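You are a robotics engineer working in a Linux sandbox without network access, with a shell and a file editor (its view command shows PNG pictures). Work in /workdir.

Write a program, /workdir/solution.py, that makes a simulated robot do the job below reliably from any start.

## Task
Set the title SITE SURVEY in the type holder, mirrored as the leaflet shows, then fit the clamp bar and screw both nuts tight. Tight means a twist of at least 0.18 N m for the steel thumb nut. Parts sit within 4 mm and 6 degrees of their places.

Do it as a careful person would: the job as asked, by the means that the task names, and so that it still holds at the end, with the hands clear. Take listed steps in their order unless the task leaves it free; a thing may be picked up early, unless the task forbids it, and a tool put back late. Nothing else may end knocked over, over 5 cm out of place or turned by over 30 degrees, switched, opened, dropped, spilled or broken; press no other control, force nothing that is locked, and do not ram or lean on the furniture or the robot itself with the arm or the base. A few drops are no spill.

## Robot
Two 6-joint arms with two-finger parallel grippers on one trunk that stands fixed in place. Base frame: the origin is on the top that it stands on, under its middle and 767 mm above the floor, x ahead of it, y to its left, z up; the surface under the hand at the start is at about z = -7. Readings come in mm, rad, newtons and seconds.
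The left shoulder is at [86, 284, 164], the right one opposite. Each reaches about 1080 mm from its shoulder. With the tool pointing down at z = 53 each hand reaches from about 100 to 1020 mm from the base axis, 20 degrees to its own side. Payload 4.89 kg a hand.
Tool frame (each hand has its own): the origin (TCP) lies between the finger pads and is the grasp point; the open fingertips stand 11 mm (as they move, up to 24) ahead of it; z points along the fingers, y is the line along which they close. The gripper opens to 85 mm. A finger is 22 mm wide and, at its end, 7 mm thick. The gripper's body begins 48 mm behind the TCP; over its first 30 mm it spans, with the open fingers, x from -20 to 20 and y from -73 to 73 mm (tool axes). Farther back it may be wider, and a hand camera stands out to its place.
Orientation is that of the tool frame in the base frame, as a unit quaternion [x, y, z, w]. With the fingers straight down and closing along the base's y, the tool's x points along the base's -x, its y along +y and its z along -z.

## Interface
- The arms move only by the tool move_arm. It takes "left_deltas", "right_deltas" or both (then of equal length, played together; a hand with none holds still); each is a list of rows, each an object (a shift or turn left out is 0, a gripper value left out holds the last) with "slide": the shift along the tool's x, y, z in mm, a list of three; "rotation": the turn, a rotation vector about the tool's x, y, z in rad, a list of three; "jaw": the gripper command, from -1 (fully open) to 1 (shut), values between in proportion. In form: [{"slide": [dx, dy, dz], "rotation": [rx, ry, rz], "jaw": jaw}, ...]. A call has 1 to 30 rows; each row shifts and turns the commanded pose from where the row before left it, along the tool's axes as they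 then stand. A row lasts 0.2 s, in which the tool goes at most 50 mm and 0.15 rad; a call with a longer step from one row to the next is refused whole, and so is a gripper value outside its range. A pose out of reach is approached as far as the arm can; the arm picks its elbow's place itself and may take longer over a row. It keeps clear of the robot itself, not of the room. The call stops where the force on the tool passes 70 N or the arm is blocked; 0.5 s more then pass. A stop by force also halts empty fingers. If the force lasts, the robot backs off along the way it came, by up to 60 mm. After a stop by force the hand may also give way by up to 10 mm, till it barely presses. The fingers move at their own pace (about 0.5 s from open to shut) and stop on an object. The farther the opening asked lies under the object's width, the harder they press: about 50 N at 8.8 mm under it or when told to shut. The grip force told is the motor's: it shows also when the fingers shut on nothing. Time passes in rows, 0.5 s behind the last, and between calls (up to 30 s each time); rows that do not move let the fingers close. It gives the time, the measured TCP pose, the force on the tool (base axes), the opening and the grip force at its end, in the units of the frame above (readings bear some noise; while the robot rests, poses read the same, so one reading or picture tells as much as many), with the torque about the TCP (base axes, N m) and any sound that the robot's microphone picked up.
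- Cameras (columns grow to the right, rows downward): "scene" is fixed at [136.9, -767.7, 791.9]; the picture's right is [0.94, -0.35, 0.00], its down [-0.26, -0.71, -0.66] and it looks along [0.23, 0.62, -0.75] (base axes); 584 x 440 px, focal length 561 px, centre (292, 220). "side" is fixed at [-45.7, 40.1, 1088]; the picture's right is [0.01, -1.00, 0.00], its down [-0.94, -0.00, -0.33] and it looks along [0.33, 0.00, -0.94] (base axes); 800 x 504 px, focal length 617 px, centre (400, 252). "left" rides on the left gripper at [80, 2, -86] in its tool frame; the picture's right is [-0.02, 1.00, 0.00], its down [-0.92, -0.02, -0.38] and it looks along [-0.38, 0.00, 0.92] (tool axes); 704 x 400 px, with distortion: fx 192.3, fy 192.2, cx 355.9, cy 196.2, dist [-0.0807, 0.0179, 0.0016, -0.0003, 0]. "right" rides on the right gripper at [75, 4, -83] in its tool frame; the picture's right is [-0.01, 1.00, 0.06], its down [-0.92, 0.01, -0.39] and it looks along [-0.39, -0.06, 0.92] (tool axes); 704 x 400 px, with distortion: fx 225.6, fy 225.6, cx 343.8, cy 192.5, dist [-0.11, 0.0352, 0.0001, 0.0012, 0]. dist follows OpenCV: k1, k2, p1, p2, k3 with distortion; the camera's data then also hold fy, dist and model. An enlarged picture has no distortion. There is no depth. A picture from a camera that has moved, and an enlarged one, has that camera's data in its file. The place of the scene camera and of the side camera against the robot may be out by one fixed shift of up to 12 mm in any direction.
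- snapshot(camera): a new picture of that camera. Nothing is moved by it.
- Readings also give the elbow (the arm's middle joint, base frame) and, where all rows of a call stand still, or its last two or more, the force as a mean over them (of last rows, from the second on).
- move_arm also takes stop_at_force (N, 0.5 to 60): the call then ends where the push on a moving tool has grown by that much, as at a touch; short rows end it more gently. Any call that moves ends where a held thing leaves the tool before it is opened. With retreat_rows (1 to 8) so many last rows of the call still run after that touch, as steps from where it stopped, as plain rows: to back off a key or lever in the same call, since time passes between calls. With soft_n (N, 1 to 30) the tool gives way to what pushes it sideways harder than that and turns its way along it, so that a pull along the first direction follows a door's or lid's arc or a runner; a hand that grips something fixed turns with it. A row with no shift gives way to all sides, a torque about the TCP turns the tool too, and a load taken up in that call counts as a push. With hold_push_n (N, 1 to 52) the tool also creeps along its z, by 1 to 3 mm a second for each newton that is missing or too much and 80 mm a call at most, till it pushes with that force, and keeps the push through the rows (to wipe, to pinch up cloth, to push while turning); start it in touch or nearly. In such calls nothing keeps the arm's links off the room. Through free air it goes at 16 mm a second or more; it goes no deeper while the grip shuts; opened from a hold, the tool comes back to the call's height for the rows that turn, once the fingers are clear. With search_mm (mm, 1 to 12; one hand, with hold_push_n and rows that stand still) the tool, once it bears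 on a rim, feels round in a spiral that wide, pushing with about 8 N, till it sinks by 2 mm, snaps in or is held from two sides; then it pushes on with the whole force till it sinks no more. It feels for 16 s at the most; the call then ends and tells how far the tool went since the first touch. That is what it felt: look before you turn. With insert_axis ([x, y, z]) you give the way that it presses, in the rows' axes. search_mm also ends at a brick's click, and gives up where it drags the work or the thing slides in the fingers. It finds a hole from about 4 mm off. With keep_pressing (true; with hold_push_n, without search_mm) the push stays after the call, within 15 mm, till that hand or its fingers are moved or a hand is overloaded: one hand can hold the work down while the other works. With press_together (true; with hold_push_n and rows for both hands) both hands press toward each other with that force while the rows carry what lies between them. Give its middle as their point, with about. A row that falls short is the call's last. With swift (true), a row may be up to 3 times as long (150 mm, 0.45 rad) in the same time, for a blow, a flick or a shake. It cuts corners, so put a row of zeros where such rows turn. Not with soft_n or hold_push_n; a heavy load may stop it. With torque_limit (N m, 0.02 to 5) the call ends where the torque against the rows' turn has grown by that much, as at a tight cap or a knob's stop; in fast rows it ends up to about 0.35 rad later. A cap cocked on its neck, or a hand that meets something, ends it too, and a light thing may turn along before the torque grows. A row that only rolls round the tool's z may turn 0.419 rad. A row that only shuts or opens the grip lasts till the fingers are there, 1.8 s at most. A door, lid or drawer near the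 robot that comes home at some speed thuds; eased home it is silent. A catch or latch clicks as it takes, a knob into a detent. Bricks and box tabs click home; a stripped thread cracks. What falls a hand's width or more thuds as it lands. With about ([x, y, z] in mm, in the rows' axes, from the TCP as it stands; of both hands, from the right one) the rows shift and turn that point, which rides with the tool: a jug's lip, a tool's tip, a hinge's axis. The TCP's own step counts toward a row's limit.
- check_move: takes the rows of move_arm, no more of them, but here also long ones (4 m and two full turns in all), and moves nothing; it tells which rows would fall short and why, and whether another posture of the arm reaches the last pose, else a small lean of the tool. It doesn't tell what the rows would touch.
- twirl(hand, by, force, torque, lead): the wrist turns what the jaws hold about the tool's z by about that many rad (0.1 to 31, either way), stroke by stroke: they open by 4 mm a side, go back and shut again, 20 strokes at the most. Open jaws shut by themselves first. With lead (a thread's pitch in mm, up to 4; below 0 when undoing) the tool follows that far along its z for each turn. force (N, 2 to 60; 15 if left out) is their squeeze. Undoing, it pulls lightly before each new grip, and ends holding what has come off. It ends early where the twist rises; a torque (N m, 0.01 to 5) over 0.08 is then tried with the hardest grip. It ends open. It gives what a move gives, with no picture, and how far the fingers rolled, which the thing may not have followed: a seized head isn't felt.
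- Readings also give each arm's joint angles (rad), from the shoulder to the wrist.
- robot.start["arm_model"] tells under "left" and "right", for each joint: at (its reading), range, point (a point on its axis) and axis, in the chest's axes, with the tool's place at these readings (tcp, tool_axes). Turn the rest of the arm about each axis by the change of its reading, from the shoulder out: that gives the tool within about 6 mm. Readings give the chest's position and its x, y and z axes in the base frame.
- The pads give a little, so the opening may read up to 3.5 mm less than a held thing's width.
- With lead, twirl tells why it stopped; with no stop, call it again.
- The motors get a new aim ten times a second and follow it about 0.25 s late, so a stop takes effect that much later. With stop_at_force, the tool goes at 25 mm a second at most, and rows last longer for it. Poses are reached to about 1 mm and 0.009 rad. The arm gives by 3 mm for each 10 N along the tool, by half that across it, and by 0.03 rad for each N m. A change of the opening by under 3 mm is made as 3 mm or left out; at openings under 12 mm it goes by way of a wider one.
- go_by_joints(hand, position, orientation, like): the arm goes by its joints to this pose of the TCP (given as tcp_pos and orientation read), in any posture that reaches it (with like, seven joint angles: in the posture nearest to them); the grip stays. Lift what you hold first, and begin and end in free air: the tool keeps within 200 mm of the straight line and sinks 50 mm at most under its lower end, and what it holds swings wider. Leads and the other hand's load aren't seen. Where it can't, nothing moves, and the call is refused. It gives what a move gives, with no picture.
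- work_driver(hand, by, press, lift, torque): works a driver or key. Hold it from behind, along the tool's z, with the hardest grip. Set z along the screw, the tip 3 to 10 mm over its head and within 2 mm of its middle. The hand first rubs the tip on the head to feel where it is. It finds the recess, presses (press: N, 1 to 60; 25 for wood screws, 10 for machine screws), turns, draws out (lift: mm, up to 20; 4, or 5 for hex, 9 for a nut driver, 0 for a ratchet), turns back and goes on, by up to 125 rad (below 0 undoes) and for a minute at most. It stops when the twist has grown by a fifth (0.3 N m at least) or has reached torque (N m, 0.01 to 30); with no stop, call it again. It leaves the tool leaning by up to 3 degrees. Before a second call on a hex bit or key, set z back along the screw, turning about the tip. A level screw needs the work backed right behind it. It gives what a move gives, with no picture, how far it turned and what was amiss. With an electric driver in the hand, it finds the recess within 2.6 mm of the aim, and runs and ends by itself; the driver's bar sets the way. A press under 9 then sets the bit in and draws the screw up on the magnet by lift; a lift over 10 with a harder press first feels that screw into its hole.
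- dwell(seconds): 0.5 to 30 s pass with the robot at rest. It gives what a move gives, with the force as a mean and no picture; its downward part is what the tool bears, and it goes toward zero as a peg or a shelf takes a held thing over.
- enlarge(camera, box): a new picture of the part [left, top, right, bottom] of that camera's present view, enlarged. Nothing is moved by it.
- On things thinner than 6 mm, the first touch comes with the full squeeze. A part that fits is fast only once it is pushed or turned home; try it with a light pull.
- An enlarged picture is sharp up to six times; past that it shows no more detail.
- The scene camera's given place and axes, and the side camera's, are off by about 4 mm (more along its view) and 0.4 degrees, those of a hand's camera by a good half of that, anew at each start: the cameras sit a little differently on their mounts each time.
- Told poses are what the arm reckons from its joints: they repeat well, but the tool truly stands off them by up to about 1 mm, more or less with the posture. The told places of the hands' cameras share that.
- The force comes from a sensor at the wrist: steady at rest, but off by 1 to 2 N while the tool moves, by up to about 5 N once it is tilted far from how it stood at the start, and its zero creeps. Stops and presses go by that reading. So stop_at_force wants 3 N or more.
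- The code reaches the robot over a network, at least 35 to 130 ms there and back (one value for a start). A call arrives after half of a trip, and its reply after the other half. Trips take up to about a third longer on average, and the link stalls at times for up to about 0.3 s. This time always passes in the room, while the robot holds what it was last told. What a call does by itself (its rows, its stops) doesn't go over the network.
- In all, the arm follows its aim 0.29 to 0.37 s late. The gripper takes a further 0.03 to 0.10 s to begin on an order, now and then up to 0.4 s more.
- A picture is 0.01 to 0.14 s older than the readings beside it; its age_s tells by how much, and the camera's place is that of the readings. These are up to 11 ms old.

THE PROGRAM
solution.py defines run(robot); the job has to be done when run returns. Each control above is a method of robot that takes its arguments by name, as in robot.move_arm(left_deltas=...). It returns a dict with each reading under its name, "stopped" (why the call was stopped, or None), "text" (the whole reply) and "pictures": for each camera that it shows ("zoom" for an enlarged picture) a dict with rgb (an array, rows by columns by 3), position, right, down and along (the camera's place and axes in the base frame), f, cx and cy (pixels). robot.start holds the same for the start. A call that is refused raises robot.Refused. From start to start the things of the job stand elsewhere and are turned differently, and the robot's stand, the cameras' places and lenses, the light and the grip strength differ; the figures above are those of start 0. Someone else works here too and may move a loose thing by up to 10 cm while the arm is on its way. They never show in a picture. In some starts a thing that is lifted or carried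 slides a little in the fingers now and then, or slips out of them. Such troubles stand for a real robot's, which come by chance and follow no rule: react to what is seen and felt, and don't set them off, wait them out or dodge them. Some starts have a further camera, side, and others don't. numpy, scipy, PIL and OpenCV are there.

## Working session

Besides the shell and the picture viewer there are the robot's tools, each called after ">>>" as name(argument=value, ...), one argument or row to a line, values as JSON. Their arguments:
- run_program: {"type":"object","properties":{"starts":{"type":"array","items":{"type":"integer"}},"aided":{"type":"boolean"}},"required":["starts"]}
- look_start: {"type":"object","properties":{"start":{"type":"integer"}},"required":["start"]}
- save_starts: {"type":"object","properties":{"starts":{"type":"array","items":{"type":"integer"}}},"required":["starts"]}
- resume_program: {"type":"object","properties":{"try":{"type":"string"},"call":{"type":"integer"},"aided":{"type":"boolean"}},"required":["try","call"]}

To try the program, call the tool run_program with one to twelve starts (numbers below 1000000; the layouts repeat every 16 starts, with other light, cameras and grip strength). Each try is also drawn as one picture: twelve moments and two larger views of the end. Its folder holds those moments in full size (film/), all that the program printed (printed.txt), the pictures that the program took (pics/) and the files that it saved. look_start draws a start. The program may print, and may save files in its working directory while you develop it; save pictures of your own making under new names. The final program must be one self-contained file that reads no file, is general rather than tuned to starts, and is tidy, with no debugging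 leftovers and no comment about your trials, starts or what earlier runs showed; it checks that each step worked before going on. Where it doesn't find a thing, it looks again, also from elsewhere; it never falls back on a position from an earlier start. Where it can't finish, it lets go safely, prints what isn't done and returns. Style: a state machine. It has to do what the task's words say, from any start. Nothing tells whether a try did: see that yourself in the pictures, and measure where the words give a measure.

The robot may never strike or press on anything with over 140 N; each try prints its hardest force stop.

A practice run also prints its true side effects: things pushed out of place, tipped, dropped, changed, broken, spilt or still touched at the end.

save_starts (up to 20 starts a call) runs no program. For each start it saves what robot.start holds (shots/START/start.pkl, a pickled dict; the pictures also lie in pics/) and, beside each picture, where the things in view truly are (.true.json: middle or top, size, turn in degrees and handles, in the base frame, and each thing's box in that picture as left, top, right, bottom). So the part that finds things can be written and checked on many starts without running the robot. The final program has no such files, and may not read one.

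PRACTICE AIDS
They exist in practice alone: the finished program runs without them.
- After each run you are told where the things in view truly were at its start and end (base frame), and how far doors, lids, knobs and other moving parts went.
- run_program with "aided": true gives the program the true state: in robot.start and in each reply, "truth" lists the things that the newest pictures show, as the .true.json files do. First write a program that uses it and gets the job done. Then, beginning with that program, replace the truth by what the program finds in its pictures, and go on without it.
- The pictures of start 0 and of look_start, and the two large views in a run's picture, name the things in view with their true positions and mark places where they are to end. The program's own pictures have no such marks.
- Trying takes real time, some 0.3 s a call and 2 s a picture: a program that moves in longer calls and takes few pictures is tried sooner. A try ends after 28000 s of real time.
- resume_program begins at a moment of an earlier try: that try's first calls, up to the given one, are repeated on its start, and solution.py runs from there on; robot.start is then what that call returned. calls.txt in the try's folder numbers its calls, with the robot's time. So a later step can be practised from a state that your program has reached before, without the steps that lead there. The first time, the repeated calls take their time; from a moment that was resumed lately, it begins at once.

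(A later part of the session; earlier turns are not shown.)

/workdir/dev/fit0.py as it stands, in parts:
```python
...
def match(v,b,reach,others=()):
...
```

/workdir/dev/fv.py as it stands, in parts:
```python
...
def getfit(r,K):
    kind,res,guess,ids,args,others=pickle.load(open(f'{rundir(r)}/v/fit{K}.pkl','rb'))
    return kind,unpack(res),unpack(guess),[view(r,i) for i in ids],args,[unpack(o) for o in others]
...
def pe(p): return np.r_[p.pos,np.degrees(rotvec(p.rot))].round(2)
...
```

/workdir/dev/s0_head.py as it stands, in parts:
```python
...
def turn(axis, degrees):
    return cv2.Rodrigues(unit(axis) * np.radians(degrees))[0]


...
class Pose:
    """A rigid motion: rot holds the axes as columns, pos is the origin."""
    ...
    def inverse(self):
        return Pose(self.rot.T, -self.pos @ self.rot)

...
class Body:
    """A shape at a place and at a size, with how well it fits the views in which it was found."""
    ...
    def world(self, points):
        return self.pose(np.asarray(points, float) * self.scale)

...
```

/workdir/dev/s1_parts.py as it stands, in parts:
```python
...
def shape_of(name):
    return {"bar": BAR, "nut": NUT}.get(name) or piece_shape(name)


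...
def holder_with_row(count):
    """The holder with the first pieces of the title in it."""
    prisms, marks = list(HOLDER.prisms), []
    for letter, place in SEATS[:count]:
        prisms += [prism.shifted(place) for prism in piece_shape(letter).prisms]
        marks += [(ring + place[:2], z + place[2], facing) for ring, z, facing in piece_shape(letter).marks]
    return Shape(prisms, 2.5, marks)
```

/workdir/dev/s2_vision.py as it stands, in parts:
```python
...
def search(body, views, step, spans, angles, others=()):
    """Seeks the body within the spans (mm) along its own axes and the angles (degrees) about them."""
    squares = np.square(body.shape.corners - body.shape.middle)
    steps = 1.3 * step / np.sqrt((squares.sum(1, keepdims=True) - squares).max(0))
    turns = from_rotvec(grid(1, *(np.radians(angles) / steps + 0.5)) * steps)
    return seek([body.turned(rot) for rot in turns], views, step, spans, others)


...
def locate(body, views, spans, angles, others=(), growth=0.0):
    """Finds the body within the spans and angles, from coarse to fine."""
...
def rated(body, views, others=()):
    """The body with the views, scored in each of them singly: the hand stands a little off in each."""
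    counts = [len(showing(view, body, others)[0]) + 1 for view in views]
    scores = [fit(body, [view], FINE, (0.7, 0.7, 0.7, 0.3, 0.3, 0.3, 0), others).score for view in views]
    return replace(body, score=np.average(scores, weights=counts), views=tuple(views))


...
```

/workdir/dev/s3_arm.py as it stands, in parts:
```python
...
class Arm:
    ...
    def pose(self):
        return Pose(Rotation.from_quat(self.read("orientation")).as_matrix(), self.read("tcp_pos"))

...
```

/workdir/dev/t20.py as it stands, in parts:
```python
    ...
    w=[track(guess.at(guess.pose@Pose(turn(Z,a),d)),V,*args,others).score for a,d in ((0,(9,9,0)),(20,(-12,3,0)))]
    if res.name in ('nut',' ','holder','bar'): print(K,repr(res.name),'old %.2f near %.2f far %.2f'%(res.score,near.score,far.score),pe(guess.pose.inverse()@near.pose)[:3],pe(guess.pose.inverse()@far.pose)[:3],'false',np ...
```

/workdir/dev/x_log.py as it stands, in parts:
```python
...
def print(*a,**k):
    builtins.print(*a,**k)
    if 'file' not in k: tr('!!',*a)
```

```bash
cd /workdir && cat solution.py | head -90; head -c 3500 runs/028_start1026/printed.txt
```

```text
import numpy as np
from scipy.spatial.transform import Rotation as R
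def run(robot):
    s=robot.start;h='right';p0=np.array(s[h+'_tcp_pos']);last=[s]
    def mv(rows,**k):
        last[0]=robot.move_arm(**{h+'_deltas':rows},**k);return last[0][h+'_ft_torque'][2]
    def state():
        T=robot.snapshot(camera=h)['truth']
        n=min((t for t in T if 'nut' in t['name']),key=lambda t:np.linalg.norm(np.subtract(t['centre'],p0)));H=[t for t in T if 'holder' in t['name']][0]
        return 'nut',(n['yaw']-H['yaw'])%360,'holder',H['yaw']
    def wrist(to):
        d=last[0][h+'_joint angles'][-1]-to;n=int(abs(d)/.15)+1
        mv([{'rotation':[0,0,d/n]}]*n)
        e=R.from_quat(last[0][h+'_orientation']).inv().apply(p0-last[0][h+'_tcp_pos']);mv([{'slide':e.tolist()}])
    def tw(by,t):
        r=last[0]=robot.twirl(hand=h,by=by,lead=1,torque=t);print(' twirl',by,t,r['fingers rolled'],r['strokes'],r['stopped'],*state());return r['stopped']
    print('open',[mv([{}]*2) for _ in range(4)])
    mv([{'jaw':1},{}]);print('shut',[mv([{}]*2) for _ in range(4)],last[0][h+'_grasp_force'],last[0][h+'_force'])
    for d,n in ((-0.03,14),(0.03,28)):
        o=[]
        for i in range(n):
            t=mv([{'rotation':[0,0,d]}]);st=state();o.append('%.2f/%d/%d'%(t,st[1],st[3]))
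        print(d,*o)
    mv([{'jaw':.25},{}]);print('open',[mv([{}]*2) for _ in range(4)])
    for j in (-1,0,1,2):
        wrist(j);print(j,[mv([{}]*2) for _ in range(2)])
open [-0.01, -0.01, -0.02, -0.01]
shut [-0.25, -0.14, 0.0, -0.1] 84.8 [-0.1, 0.7, -0.1]
-0.03 -0.21/262/167 -0.08/264/168 -0.17/265/168 -0.17/267/168 -0.05/269/168 -0.17/270/168 -0.07/272/168 -0.14/274/168 -0.13/276/168 0.03/277/168 -0.09/279/168 0.00/281/168 0.03/283/168 -0.03/284/168
0.03 0.00/283/168 0.02/281/168 0.04/280/168 0.07/278/168 0.01/276/168 0.10/275/168 0.08/273/168 0.14/271/168 0.18/270/168 0.20/268/168 0.16/266/168 0.19/264/168 0.19/263/168 0.06/262/167 0.28/261/167 0.26/260/166 0.27/258/166 0.27/258/165 0.30/257/164 0.29/257/163 0.12/256/162 0.27/255/161 0.28/254/161 0.30/253/160 0.22/252/160 0.26/251/159 0.28/251/158 0.27/250/157
open [-0.04, -0.03, -0.04, -0.04]
-1 [-0.01, -0.02]
0 [-0.04, -0.03]
1 [-0.04, -0.04]
2 [-0.02, -0.02]
```

```bash
cd /workdir && for r in runs/025_* runs/026_*; do echo -n "$r: "; awk '/TIGHTEN/{f=1} f&&/ track #.*holder/{gsub(/.*holder. /,""); printf "%s | ", $0; f=0}' $r/trace.txt; echo; done
```

```text
runs/025_start1008: 0.74 [ 0.94 -1.14  0.    0.   -0.   -0.2 ] | 0.68 [ 0.85 -1.   -0.    0.   -0.    0.28] | 
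runs/025_start1009: 0.77 [-1.04 -0.51  0.   -0.    0.    0.31] | 0.71 [-0.57  1.22 -0.   -0.   -0.   -0.29] | 
runs/025_start1011: 0.75 [ 0.22 -2.22 -0.   -0.    0.    1.37] | 0.80 [-0.74  0.07  0.    0.    0.   -0.7 ] | 
runs/025_start1012: 0.83 [ 0.12 -1.62 -0.    0.    0.   -0.35] | 0.83 [ 0.45 -0.83  0.    0.   -0.    0.32] | 
runs/025_start1013: 0.73 [ 0.39 -0.71 -0.    0.   -0.   -0.09] | 0.54 [-0.15 -1.42  0.   -0.    0.   -0.04] | 
runs/025_start1014: 
runs/025_start1015: 0.81 [-0.49 -0.38 -0.   -0.    0.    0.08] | 0.77 [-0.01 -0.55 -0.   -0.   -0.   -0.03] | 
runs/025_start1016: 
runs/025_start1019: 0.75 [-0.74  1.36  0.   -0.    0.   -0.78] | 0.60 [-1.31  0.4   0.   -0.   -0.    0.93] | 
runs/025_start1020: 0.75 [-0.11  0.73 -0.   -0.    0.    0.43] | 0.71 [-0.15  0.27 -0.    0.   -0.   -0.51] | 
runs/025_start1021: 
runs/025_start1023: 0.78 [ 0.05  1.77 -0.    0.    0.    0.14] | 0.80 [ 0.33  0.54  0.    0.    0.   -0.22] | 
runs/026_start1026: 0.50 [ 2.43  7.92 -0.   -0.   -0.   -2.69] | 
runs/026_start1028: 0.78 [ 0.4  -1.81 -0.    0.   -0.   -0.21] | 0.76 [ 0.83 -1.42  0.    0.   -0.    0.7 ] | 
runs/026_start1029: 0.76 [-0.07 -0.17  0.    0.   -0.   -0.22] | 0.79 [-0.05 -0.23 -0.   -0.   -0.    0.4 ] | 
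runs/026_start1030: 0.72 [ 0.5  -0.58 -0.   -0.    0.    0.62] | 0.72 [ 0.08  0.49 -0.    0.   -0.   -0.01] | 
runs/026_start1031: 0.79 [-0.47 -1.3  -0.   -0.    0.   -0.04] | 0.79 [-0.42 -1.37 -0.    0.    0.    0.19] | 
runs/026_start1032: 0.86 [ 0.46 -1.25 -0.   -0.   -0.   -0.82] | 0.77 [-0.27 -1.8   0.   -0.    0.    0.25] | 
runs/026_start1033: 0.84 [ 0.24 -0.28 -0.   -0.    0.   -0.06] | 0.73 [ 0.53 -0.79  0.    0.   -0.    0.12] | 
runs/026_start1034: 0.84 [ 0.02 -0.96 -0.    0.    0.   -0.12] | 0.87 [ 0.24 -0.5  -0.    0.   -0.    0.03] | 
runs/026_start1036: 0.76 [ 0.36  1.66 -0.    0.   -0.    0.28] | 0.80 [ 0.04  0.85 -0.    0.    0.   -0.1 ] | 
runs/026_start1037: 0.82 [ 0.66  0.03  0.   -0.   -0.   -0.06] | 0.66 [ 1.14  0.34  0.   -0.   -0.    0.45] | 
runs/026_start1038: 0.80 [-0.41 -0.54 -0.    0.    0.   -0.15] | 0.79 [ 0.01  1.03 -0.   -0.    0.   -0.19] | 
runs/026_start1039: 0.74 [-0.26  0.43 -0.   -0.    0.    0.34] | 0.77 [-0.07  0.94  0.    0.   -0.    0.18] | 
```

```bash
cd /workdir && cat > solution.py <<'EOF'
import numpy as np
from scipy.spatial.transform import Rotation as R
def run(robot):
    s=robot.start;h='right';p0=np.array(s[h+'_tcp_pos']);last=[s]
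    def mv(rows,**k):
        last[0]=robot.move_arm(**{h+'_deltas':rows},**k);return last[0][h+'_ft_torque'][2]
    def state():
        T=robot.snapshot(camera=h)['truth']
        n=min((t for t in T if 'nut' in t['name']),key=lambda t:np.linalg.norm(np.subtract(t['centre'],p0)));H=[t for t in T if 'holder' in t['name']][0]
        return 'nut',(n['yaw']-H['yaw'])%360,'holder',H['yaw'],n['centre']
    def wrist(to):
        d=last[0][h+'_joint angles'][-1]-to;n=int(abs(d)/.15)+1
        mv([{'rotation':[0,0,d/n]}]*n)
        e=R.from_quat(last[0][h+'_orientation']).inv().apply(p0-last[0][h+'_tcp_pos']);mv([{'slide':e.tolist()}])
    def tw(by,**k):
        r=last[0]=robot.twirl(hand=h,by=by,lead=1,**k);print(' twirl',by,k,r['fingers rolled'],r['strokes'],r['stopped'],*state(),r[h+'_finger_gap']);return r['stopped']
    def info(): 
        r=last[0];return r['stopped'],'j',r[h+'_joint angles'][-1],'F',r[h+'_force'],'T',r[h+'_ft_torque'][2],np.round(r[h+'_tcp_pos']-p0,1),'t',r['time']
    for k,push,step,lim in (({},15,0.03,0.28),({'torque':0.06},15,0.02,0.3),({'torque':0.12},20,0.03,0.35)):
        mv([{'jaw':.25},{}]);wrist(-1.0)
        mv([{'jaw':1},{}]);mv([{'rotation':[0,0,-0.06]}]*20,hold_push_n=15);print('undone',*state(),*info())
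        mv([{'slide':[0,0,-4]}]);mv([{'jaw':.25},{}]);wrist(1.0)
        tw(2.2,**k)
        wrist(0.5);mv([{'jaw':1},{}]);print('shut',*state(),*info())
        mv([{}]*5,hold_push_n=push);print('pushed',*state(),*info())
        mv([{'rotation':[0,0,step]}]*30,hold_push_n=push,torque_limit=lim);print('turned',*state(),*info())
        print([mv([{}]*2) for _ in range(4)],[robot.dwell(seconds=1)[h+'_ft_torque'][2] for _ in range(4)],*state(),*info())
        mv([{'slide':[0,0,-4]}]);print('up',*info())
        mv([{'jaw':.25},{}]);print('open',*state(),*info())
EOF
```

```text
(no output)
```

>>> resume_program(
  try="026_start1026",
  call=726,
  aided=true,
)

```text
start 1026: the program ran to its end; ended at 1338 s after 96 calls; force stops 0; side effects: the hand isn't clear of th nut2; picture: runs/029_start1026/film.png
truly, at the start (base frame, mm): type holder middle [369.0, -101.0, 7.0], turned 176.0 degrees; brass letter s middle [307.0, 337.0, 11.0], turned -84.0 degrees; brass letter i middle [481.0, -230.0, 11.0], turned -85.0 degrees; brass letter t middle [459.0, 241.0, 5.0], turned -43.0 degrees; brass letter e middle [290.0, 129.0, 11.0], turned 107.0 degrees; brass space middle [393.0, -200.0, 9.0], turned 51.0 degrees; brass letter s middle [472.0, 183.0, 5.0], turned -20.0 degrees; brass letter u middle [200.0, 91.0, 2.0], turned 51.0 degrees; brass letter r middle [188.0, -256.0, 5.0], turned -143.0 degrees; brass letter v middle [163.0, 154.0, 5.0], turned -121.0 degrees; brass letter e middle [345.0, -247.0, 11.0], turned -30.0 degrees; brass letter y middle [326.0, 198.0, 11.0], turned 79.0 degrees; clamp bar middle [346.0, -420.0, 8.0], turned 120.0 degrees; steel thumb nut middle [290.0, -215.0, 5.0], turned -40.0 degrees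; steel thumb nut middle [464.0, -295.0, 5.0], turned 108.0 degrees; type leaflet middle [635.0, -50.0, 130.0], turned -93.0 degrees
truly, at the end (base frame, mm): type holder middle [348.0, -129.0, 7.0], turned 160.0 degrees; brass letter s middle [279.0, -111.0, 15.0], turned 160.0 degrees; brass letter i middle [289.0, -115.0, 15.0], turned 160.0 degrees; brass letter t middle [300.0, -119.0, 15.0], turned 160.0 degrees; brass letter e middle [313.0, -124.0, 15.0], turned 160.0 degrees; brass space middle [324.0, -128.0, 14.0], turned -20.0 degrees; brass letter s middle [335.0, -132.0, 15.0], turned 160.0 degrees; brass letter u middle [348.0, -137.0, 15.0], turned 160.0 degrees; brass letter r middle [363.0, -143.0, 15.0], turned 160.0 degrees; brass letter v middle [378.0, -148.0, 15.0], turned 160.0 degrees; brass letter e middle [392.0, -153.0, 15.0], turned 160.0 degrees; brass letter y middle [407.0, -159.0, 15.0], turned 160.0 degrees; clamp bar middle [352.0, -116.0, 16.0], turned 160.0 degrees; steel thumb nut middle [290.0, -217.0, 5.0], turned -41.0 degrees; steel thumb nut middle [253.0, -79.0, 20.0], turned 59.0 degrees; clamp board middle [348.0, -303.0, 0.0], turned -93.0 degrees
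 pose is now the measured one j 1.318 F [0.8, -0.8, 1.3] T -0.34 [0.6 0.8 0.5] t 1191.0
[0.0, -0.19, 0.01, -0.02] [0.0, -0.09, -0.1, 0.05] nut 259.0 holder 160.0 [252.0, -79.0, 20.0] None j 1.309 F [0.5, 0.0, 0.1] T -0.02 [0.5 0.8 0.5] t 1195.8
up None j 1.306 F [2.6, 0.4, -10.6] T 0.02 [0.4 0.4 1. ] t 1203.3
open nut 259.0 holder 160.0 [252.0, -79.0, 20.0] None j 1.311 F [1.4, 0.6, -0.5] T -0.03 [0.6 0.9 0.5] t 1205.6
undone nut 328.0 holder 160.0 [253.0, -79.0, 20.0] None j 1.857 F [1.6, -3.2, 16.3] T -0.03 [1.5 0.1 0.4] t 1217.6
 twirl 2.2 {'torque': 0.06} 0.663 2 the twist at the wrist rose to the torque asked for nut 280.0 holder 160.0 [252.0, -80.0, 20.0] 33.8
shut nut 280.0 holder 160.0 [252.0, -80.0, 20.0] None j 0.89 F [0.5, 0.3, 0.2] T 0.04 [-0.3  0.1  0.1] t 1249.8
pushed nut 280.0 holder 160.0 [252.0, -80.0, 20.0] None j 0.89 F [-1.3, -0.8, 12.5] T 0.02 [-0.2  0.2  0.1] t 1251.8
turned nut 257.0 holder 160.0 [253.0, -79.0, 20.0] stopped in row 22 (right hand): the torque grew by the amount asked; the commanded pose is now the measured one j 1.292 F [-0.2, 0.3, -0.9] T -0.3 [0.7 1.  0.1] t 1260.2
[-0.06, -0.03, 0.0, -0.16] [-0.12, -0.08, 0.02, -0.1] nut 258.0 holder 160.0 [253.0, -79.0, 20.0] None j 1.285 F [2.3, 1.3, -0.3] T -0.16 [0.7 1.2 0.1] t 1265.0
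up None j 1.281 F [2.7, 0.9, -10.5] T 0.0 [0.6 0.8 0.6] t 1272.6
open nut 258.0 holder 160.0 [253.0, -79.0, 20.0] None j 1.285 F [1.4, 0.9, -0.6] T -0.02 [0.6 1.2 1.2] t 1274.4
undone nut 326.0 holder 160.0 [254.0, -79.0, 20.0] None j 1.859 F [3.6, 1.5, 13.7] T -0.05 [2.1 0.6 0.5] t 1286.3
 twirl 2.2 {'torque': 0.12} 0.663 2 the twist at the wrist rose to the torque asked for nut 268.0 holder 160.0 [253.0, -79.0, 20.0] 33.8
shut nut 268.0 holder 160.0 [252.0, -80.0, 20.0] None j 1.269 F [2.5, 2.4, -0.2] T 0.1 [0.2 0.  0.1] t 1317.9
pushed nut 268.0 holder 160.0 [253.0, -79.0, 20.0] None j 1.272 F [-3.6, -1.8, 22.6] T -0.17 [0.9 0.9 0.1] t 1319.8
turned nut 259.0 holder 160.0 [253.0, -79.0, 20.0] stopped in row 8 (right hand): the torque grew by the amount asked; the commanded pose is now the measured one j 1.442 F [-1.0, -0.8, 1.5] T -0.33 [0.9 1.  0. ] t 1323.6
[-0.28, -0.04, -0.26, -0.06] [-0.06, 0.1, 0.17, 0.02] nut 259.0 holder 160.0 [253.0, -79.0, 20.0] None j 1.435 F [2.1, 1.8, -0.9] T -0.06 [1.  1.3 0. ] t 1328.4
up None j 1.431 F [2.4, 0.9, -10.7] T 0.03 [0.8 1.1 0.6] t 1335.9
open nut 259.0 holder 160.0 [253.0, -79.0, 20.0] None j 1.435 F [1.7, 1.1, -0.6] T -0.04 [0.9 1.4 0.7] t 1337.7
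```

```bash
cd /workdir && head -8 runs/029_start1026/printed.txt | cut -c1-260
```

```text
undone nut 329.0 holder 167.0 [253.0, -80.0, 20.0] None j 1.861 F [1.3, -3.5, 16.8] T -0.05 [ 0.7 -0.3  0.6] t 1140.7
 twirl 2.2 {} 1.344 4 it turns too hard, or the strokes slip, at about 0.48 N m nut 259.0 holder 160.0 [252.0, -80.0, 20.0] 32.8
shut nut 259.0 holder 160.0 [252.0, -80.0, 20.0] None j 1.3 F [1.9, 0.6, -0.7] T 0.04 [0.1 0.2 0.5] t 1187.9
pushed nut 259.0 holder 160.0 [252.0, -80.0, 20.0] None j 1.302 F [-2.7, -2.7, 14.5] T -0.1 [0.2 0.4 0.5] t 1189.8
turned nut 258.0 holder 160.0 [252.0, -79.0, 20.0] stopped in row 3 (right hand): the torque grew by the amount asked; the commanded pose is now the measured one j 1.318 F [0.8, -0.8, 1.3] T -0.34 [0.6 0.8 0.5] t 1191.0
[0.0, -0.19, 0.01, -0.02] [0.0, -0.09, -0.1, 0.05] nut 259.0 holder 160.0 [252.0, -79.0, 20.0] None j 1.309 F [0.5, 0.0, 0.1] T -0.02 [0.5 0.8 0.5] t 1195.8
up None j 1.306 F [2.6, 0.4, -10.6] T 0.02 [0.4 0.4 1. ] t 1203.3
open nut 259.0 holder 160.0 [252.0, -79.0, 20.0] None j 1.311 F [1.4, 0.6, -0.5] T -0.03 [0.6 0.9 0.5] t 1205.6
```

```bash
cd /workdir; cat dev/fv.py; grep -h -A40 "RECHECK" runs/02[0-6]_*/trace.txt | grep "locate.*holder" | grep -E "\[[0-9]+, [0-9]+, [0-9]+, [0-9]+\]" | sed 's/.*score//' | sort | awk '{printf "%s ", $1}'; echo; grep -c "" /dev/null; grep -n "locate.*holder" runs/026_start1026/trace.txt | tail -12 | cut -c1-200
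```

```text
"""viewer: python3 fv.py run K [K..]  (fits)   or  vN (views)"""
from lib import *
import sys
def rundir(r): return sorted(glob.glob(f'/workdir/runs/{r}*'))[0] if '_' not in r else f'/workdir/runs/{r}'
def view(r,n):
    l=pickle.load(open(f'{rundir(r)}/v/{n}.pkl','rb'));l['pic']['rgb']=cv2.imdecode(l['pic']['rgb'],1);v=mk(l);v.n=n;return v
def unpack(p):
    if p is None: return None
    name,n,rot,pos,sc,score=p
    if name=='holder': sh=holder_with_row(n-len(HOLDER.prisms)) if n>len(HOLDER.prisms) else HOLDER
    elif name=='unknown': sh=piece_shape('E')
    else: sh=shape_of(name)
    return Body(name,sh,Pose(rot,pos),sc,score)
def getfit(r,K):
    kind,res,guess,ids,args,others=pickle.load(open(f'{rundir(r)}/v/fit{K}.pkl','rb'))
    return kind,unpack(res),unpack(guess),[view(r,i) for i in ids],args,[unpack(o) for o in others]
def crop(v,bs,others,size=420,half=None,dots=True):
    b=bs[0];P=v.project(b.corners);c=np.clip((P.min(0)+P.max(0))/2,0,v.rgb.shape[1::-1]);h=np.ptp(P,axis=0).max()*.75
    if half: h=half*v.pixels_per_mm(b.middle)
    if h>v.rgb.shape[0]*.7:
        return draw(v,bs if dots else [],others,k=size/v.rgb.shape[0])
    k=size/2/h;im=draw(v,bs if dots else [],others,k=k)
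    return cv2.getRectSubPix(im,(size,size),tuple(float(x) for x in (c+.5)*k-.5))
def pe(p): return np.r_[p.pos,np.degrees(rotvec(p.rot))].round(2)
if __name__=='__main__':
    r=sys.argv[1];ims=[];cols=3;size=420;raw=False
    for a in sys.argv[2:]:
        if a[0]=='c': cols=int(a[1:]);continue
        if a[0]=='s': size=int(a[1:]);continue
        if a=='raw': raw=True;continue
        if a[0]=='v': v=view(r,int(a[1:]));ims.append(draw(v,[],k=size/v.rgb.shape[0]));continue
        kind,res,guess,V,args,others=getfit(r,int(a))
        for v in V:
            if raw: ims.append(crop(v,[res],others,size,dots=False))
            im=crop(v,[res],others,size);cv2.putText(im,f'#{a} v{v.n} {res.name} {res.score:.2f}',(4,16),0,.5,(0,0,255),1);ims.append(im)
    tile(ims,min(cols,len(ims)))
0.02 0.44 0.57 0.58 0.59 0.60 0.60 0.61 0.61 0.61 0.63 0.63 0.63 0.64 0.65 0.65 0.65 0.65 0.65 0.65 0.65 0.67 0.67 0.67 0.67 0.67 0.68 0.68 0.68 0.68 0.68 0.68 0.68 0.69 0.70 0.70 0.70 0.70 0.70 0.70 0.70 0.71 0.71 0.71 0.71 0.71 0.71 0.72 0.72 0.72 0.73 0.73 0.74 0.74 0.74 0.75 0.75 0.76 0.76 0.78 0.78 0.78 0.78 
0
946:1544.8    locate #198 [283, 284, 285, 286] 'holder' at [523.3  76.4   8.3] yaw -145.1 up [ 0. -0.  1.] sc 0.947 score 0.65 [-1.6  -1.03  0.   -0.    0.    0.23]
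960:1561.0    locate #201 [288] 'holder' at [522.5  74.5  10.4] yaw -145.3 up [ 0. -0.  1.] sc 0.947 score 0.56 [ 1.66  1.05  0.   -0.   -0.   -0.17]
996:1617.6    locate #207 [292, 293, 294, 295] 'holder' at [523.2  75.2   8.3] yaw -144.7 up [ 0. -0.  1.] sc 0.947 score 0.67 [-1.01 -0.01  0.   -0.   -0.    0.46]
1010:1631.2    locate #210 [297] 'holder' at [521.7  74.9  10.4] yaw -144.5 up [ 0. -0.  1.] sc 0.947 score 0.74 [ 1.35 -0.57 -0.    0.   -0.    0.24]
1046:1687.3    locate #216 [301, 302, 303, 304] 'holder' at [522.9  76.9   8.3] yaw -145.1 up [ 0. -0.  1.] sc 0.947 score 0.71 [-2.09 -0.91  0.   -0.   -0.   -0.69]
1060:1702.8    locate #219 [306] 'holder' at [521.9  75.6  10.4] yaw -145.0 up [ 0. -0.  1.] sc 0.947 score 0.55 [ 1.53  0.5   0.    0.   -0.    0.19]
1092:1754.8    locate #225 [310, 311, 312, 313] 'holder' at [522.8  76.1   8.3] yaw -145.2 up [ 0. -0.  1.] sc 0.947 score 0.68 [-2.31  1.03  0.   -0.   -0.    0.11]
1106:1768.6    locate #228 [315] 'holder' at [522.   74.8  10.4] yaw -145.7 up [ 0. -0.  1.] sc 0.947 score 0.72 [ 1.44  0.68  0.    0.    0.   -0.5 ]
1142:1824.8    locate #234 [319, 320, 321, 322] 'holder' at [522.2  78.    8.3] yaw -145.8 up [ 0. -0.  1.] sc 0.947 score 0.71 [-2.   -2.56  0.   -0.   -0.   -0.09]
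1156:1840.4    locate #237 [324] 'holder' at [521.2  76.4  10.4] yaw -145.7 up [ 0. -0.  1.] sc 0.947 score 0.72 [ 1.75  0.73 -0.   -0.   -0.    0.04]
1192:1897.5    locate #243 [328, 329, 330, 331] 'holder' at [522.4  76.7   8.3] yaw -145.6 up [ 0. -0.  1.] sc 0.947 score 0.65 [-1.14  0.28  0.   -0.   -0.    0.1 ]
1233:1980.3    locate #248 [366, 367, 368, 369] 'holder' at [522.2  76.9   8.3] yaw -145.6 up [ 0. -0.  1.] sc 0.947 score 0.68 [ 0.03 -0.22  0.   -0.   -0.   -0.02]
```

```bash
cd /workdir/dev && cat > t44.py <<'EOF'
from fv import *
import subprocess,re,time
rng=np.random.default_rng(0)
cases=[]
for f in sorted(glob.glob('/workdir/runs/02[256]_*/trace.txt')):
    st=None;n=0
    for l in open(f):
        m=re.match(r'\s*[\d.]+ ([A-Z_]+) (\d+) call',l)
        if m: st=m.group(1);seated=int(m.group(2))
        m=re.search(r"locate #(\d+) \[\d+, \d+, \d+, \d+\] 'holder'",l)
        if m and st=='RECHECK' and n<3: cases.append((f.split('/')[3],int(m.group(1)),seated));n+=1
def seats(h,n): return [Body(nm,shape_of(nm),Pose(h.pose.rot,h.world(p)),h.scale) for nm,p in SEATS[:n]]
for r,K,n in cases:
    try: kind,res,guess,V,args,others=getfit(r,K)
    except Exception as e: print(r,K,e);continue
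    old=rated(res,V,others);out=[]
    for k in range(4):
        g=guess if k==0 else guess.at(guess.pose@Pose(turn(Z,rng.uniform(-1,1)*(12 if k<3 else 25)),np.r_[rng.uniform(-1,1,2)*(20 if k<3 else 45),0]))
        t=time.time();c=min(n,11)
        h=replace(g,shape=holder_with_row(c))
        h=locate(h,V,(24,24,0),(0,0,14),seats(h,n)[c:])
        h=locate(h,V,(6,6,0),(0,0,2),seats(h,n)[c:])
        h2=rated(h,V,seats(h,n)[c:]);e=rated(replace(h,shape=HOLDER_ENDS),V,seats(h,n))
        d=pe(res.pose.inverse()@h.pose)
        out.append('%.2f/%.2f(%.0f,%.0f,%.1f)'%(h2.score,e.score,d[0],d[1],d[5]))
    print(r,K,n,'old %.2f'%old.score,*out,'%.1fs'%(time.time()-t),flush=True)
EOF
timeout 550 python3 t44.py
```

```text
022_start216 49 2 old 0.80 0.79/0.84(-0,-0,-0.0) 0.80/0.84(-0,-0,-0.0) 0.79/0.84(-0,-0,-0.0) 0.79/0.83(-0,-0,-0.0) 2.0s
022_start216 61 2 old 0.79 0.79/0.88(0,-0,-0.0) 0.79/0.88(0,-0,-0.0) 0.80/0.88(0,-0,-0.0) 0.57/0.22(6,-0,-0.0) 1.8s
022_start216 106 7 old 0.81 0.81/0.82(0,-0,-0.0) 0.81/0.82(0,-0,-0.0) 0.81/0.82(0,-0,-0.0) 0.28/0.42(-0,19,-0.2) 2.5s
022_start25 59 3 old 0.79 0.80/0.81(0,-0,-0.1) 0.80/0.80(0,-0,-0.1) 0.80/0.80(0,-0,-0.1) 0.80/0.80(0,-0,-0.1) 2.1s
022_start25 92 6 old 0.80 0.81/0.86(0,-0,0.0) 0.81/0.86(0,-0,-0.0) 0.81/0.86(0,-0,0.0) 0.81/0.86(0,-0,0.0) 2.3s
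022_start25 121 8 old 0.81 0.82/0.83(0,-0,-0.0) 0.82/0.83(0,-0,-0.0) 0.82/0.83(0,-0,-0.0) 0.20/0.22(38,-30,-0.5) 2.5s
025_start1011 42 2 old 0.77 0.75/0.81(0,-0,-0.0) 0.75/0.81(0,-0,-0.0) 0.75/0.81(-0,-0,-0.0) 0.21/0.17(-0,-31,2.2) 1.8s
025_start1015 124 12 old 0.74 0.79/0.81(-0,0,-0.0) 0.79/0.81(-0,0,-0.0) 0.79/0.81(-0,0,-0.0) 0.26/0.29(-1,17,-8.1) 3.2s
026_start1026 76 6 old 0.83 0.83/0.91(-0,0,0.0) 0.83/0.90(-0,0,0.0) 0.83/0.91(-0,0,0.0) 0.30/0.29(0,9,6.2) 2.3s
026_start1026 150 12 old 0.50 0.83/0.75(-0,-2,-1.4) 0.83/0.75(-0,-2,-1.4) 0.83/0.75(-0,-2,-1.4) 0.26/0.20(-30,1,10.2) 3.4s
026_start1026 159 12 old 0.02 0.05/0.01(-5,15,6.7) 0.03/0.02(36,15,22.5) 0.10/0.04(16,30,14.8) 0.14/0.14(21,57,-5.7) 3.3s
026_start1028 42 1 old 0.84 0.85/0.84(0,-0,-0.0) 0.85/0.83(0,-0,-0.0) 0.86/0.84(0,-0,-0.0) 0.26/0.24(-0,30,0.1) 1.9s
026_start1028 49 1 old 0.85 0.86/0.86(0,-0,0.0) 0.85/0.86(0,-0,0.0) 0.86/0.87(0,-0,0.0) 0.19/0.22(0,32,-1.8) 1.9s
026_start1031 29 0 old 0.67 0.67/0.80(-0,0,-0.0) 0.67/0.81(-0,0,-0.0) 0.77/0.81(-0,1,0.2) 0.77/0.81(-0,1,0.2) 1.8s
026_start1039 28 0 old 0.78 0.78/0.85(-0,0,-0.0) 0.78/0.85(-0,0,-0.0) 0.80/0.85(-0,0,-0.0) 0.78/0.85(-0,0,-0.0) 1.9s
```

```bash
cd /workdir && cat runs/026_start1026/printed.txt | cut -c1-120; sed -n 930,1000p runs/026_start1026/trace.txt | grep -v " mv " | cut -c1-220
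```

```text
PICK: the fingers did not close on the letter U.
VERIFY: the thumb nut does not show in its seat.
The thumb nut sits badly in the fingers and is taken anew.
PUT_DOWN: the right arm stopped: stopped in row 6 (right hand): the force on the tool changed by as much as was asked; t
PUT_DOWN: the right arm stopped: stopped in row 6 (right hand): the force on the tool changed by as much as was asked; t
PUT_DOWN: the right arm stopped: stopped in row 6 (right hand): the force on the tool changed by as much as was asked; t
RECOVER: the right arm stopped: stopped in row 2 (right hand): the held thing left the tool; the commanded pose is now t
START_NUT: the thumb nut has not caught the thread.
START_NUT: the thumb nut has not caught the thread.
START_NUT: the thumb nut has not caught the thread.
START_NUT: the thumb nut has not caught the thread.
START_NUT: the thumb nut has not caught the thread.
START_NUT: the thumb nut has not caught the thread.
START_NUT: the thumb nut has not caught the thread.
START_NUT: the thumb nut has not caught the thread.
PICK: no hand gets at the thumb nut.
PICK: no hand gets at the thumb nut.
Not in place: thumb nut, thumb nut
1510.3    refit #196 [280] 'nut' 0.98 [ 0.65  0.   -0.   -0.06  0.19  0.02]
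1510.3   load firm True [-0.5  0.2 23.3] tilt 0.12
1516.4   call 1030 move_arm stopped in row 16 (right hand): the force on the tool changed by as much as was asked; the commanded pose now lies on the row's line, as far along as the tool got
1516.4   touch True [ 0.49 -0.28 10.22] [2.3 1.2 0.1]
1517.8     grip 31.27 31.00
1519.2 RECHECK 12 call 1032 cpu 188
1529.4    locate #197 [281, 282] 'nut' at [340.4 -40.4  -0.5] yaw -90.3 up [ 0.01 -0.01  1.  ] sc 0.947 score 0.94 [ 0.21 -0.16 -0.71 -0.67 -0.69  0.  ]
1544.8    locate #198 [283, 284, 285, 286] 'holder' at [523.3  76.4   8.3] yaw -145.1 up [ 0. -0.  1.] sc 0.947 score 0.65 [-1.6  -1.03  0.   -0.    0.    0.23]
1544.8 CHOOSE 12 call 1052 cpu 189
1544.8 PICK 12 call 1052 cpu 189
1544.8   grasp 'nut' at [340.4 -40.4  -0.5] yaw -90.3 up [ 0. -0.  1.] sc 0.947 score 0.98 right rest None lean 0 roll 158 play 14 room 25.00 rough 0.06
1552.7   track #199 [287] 'nut' 0.98 [ 0.27  0.11  0.    0.   -0.    0.  ]
1557.4     grip 10.27 22.30
1559.0 PLACE_NUT 12 call 1059 cpu 191
1561.0    refit #200 [288] 'nut' 0.93 [ 0.46  0.6   0.05  0.15 -0.52 -0.  ]
1561.0   load firm True [-0.   0.4 23.2] tilt 0.42
1561.0    locate #201 [288] 'holder' at [522.5  74.5  10.4] yaw -145.3 up [ 0. -0.  1.] sc 0.947 score 0.56 [ 1.66  1.05  0.   -0.   -0.   -0.17]
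1561.0   track #202 [288] 'holder' 0.54 [ 1.72  0.87  0.   -0.   -0.   -0.02]
1561.0    refit #203 [288] 'holder' 0.56 [-0.01  0.    0.   -0.   -0.    0.01]
1561.0    refit #204 [288] 'holder' 0.48 [ 0.73 -0.38 -0.   -0.    0.    0.  ]
1572.1   call 1070 move_arm stopped in row 4 (right hand): the force on the tool changed by as much as was asked; the commanded pose now lies on the row's line, as far along as the tool got
1572.1   touch True [0.28 0.35 9.65] [2.2 1.  0.7]
1572.1 START_NUT 12 call 1070 cpu 191
1578.3 !! START_NUT: the thumb nut has not caught the thread.
1578.3   at right [426.  26.  54.] lean 0 roll 3 gap 22.30 F [1.5 0.3 1.6] off [ 0.89 -1.11  9.52]
1578.3 RECOVER 12 call 1073 cpu 191
1579.5 PUT_DOWN 12 call 1074 cpu 191
1583.3    refit #205 [289] 'nut' 0.97 [-0.37 -0.45  0.    0.17  0.08  0.02]
1583.3   load firm True [ 0.4 -0.1 23.2] tilt 0.30
1589.4   call 1079 move_arm stopped in row 17 (right hand): the force on the tool changed by as much as was asked; the commanded pose now lies on the row's line, as far along as the tool got
1589.4   touch True [-0.35  0.27  9.36] [2.3 0.9 0.4]
1590.8     grip 31.27 32.00
1592.1 RECHECK 12 call 1081 cpu 193
1596.7    locate #206 [290, 291] 'nut' at [499.2 -99.6  -0.1] yaw 30.0 up [ 0.   -0.02  1.  ] sc 0.947 score 0.98 [-0.11  0.2   0.5  -1.07 -0.28 -0.  ]
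1617.6    locate #207 [292, 293, 294, 295] 'holder' at [523.2  75.2   8.3] yaw -144.7 up [ 0. -0.  1.] sc 0.947 score 0.67 [-1.01 -0.01  0.   -0.   -0.    0.46]
1617.6 CHOOSE 12 call 1101 cpu 195
1617.6 PICK 12 call 1101 cpu 195
1617.6   grasp 'nut' at [499.2 -99.6  -0.1] yaw 30.0 up [ 0. -0.  1.] sc 0.947 score 0.96 right rest None lean 0 roll 8 play 14 room 25.00 rough 0.04
```

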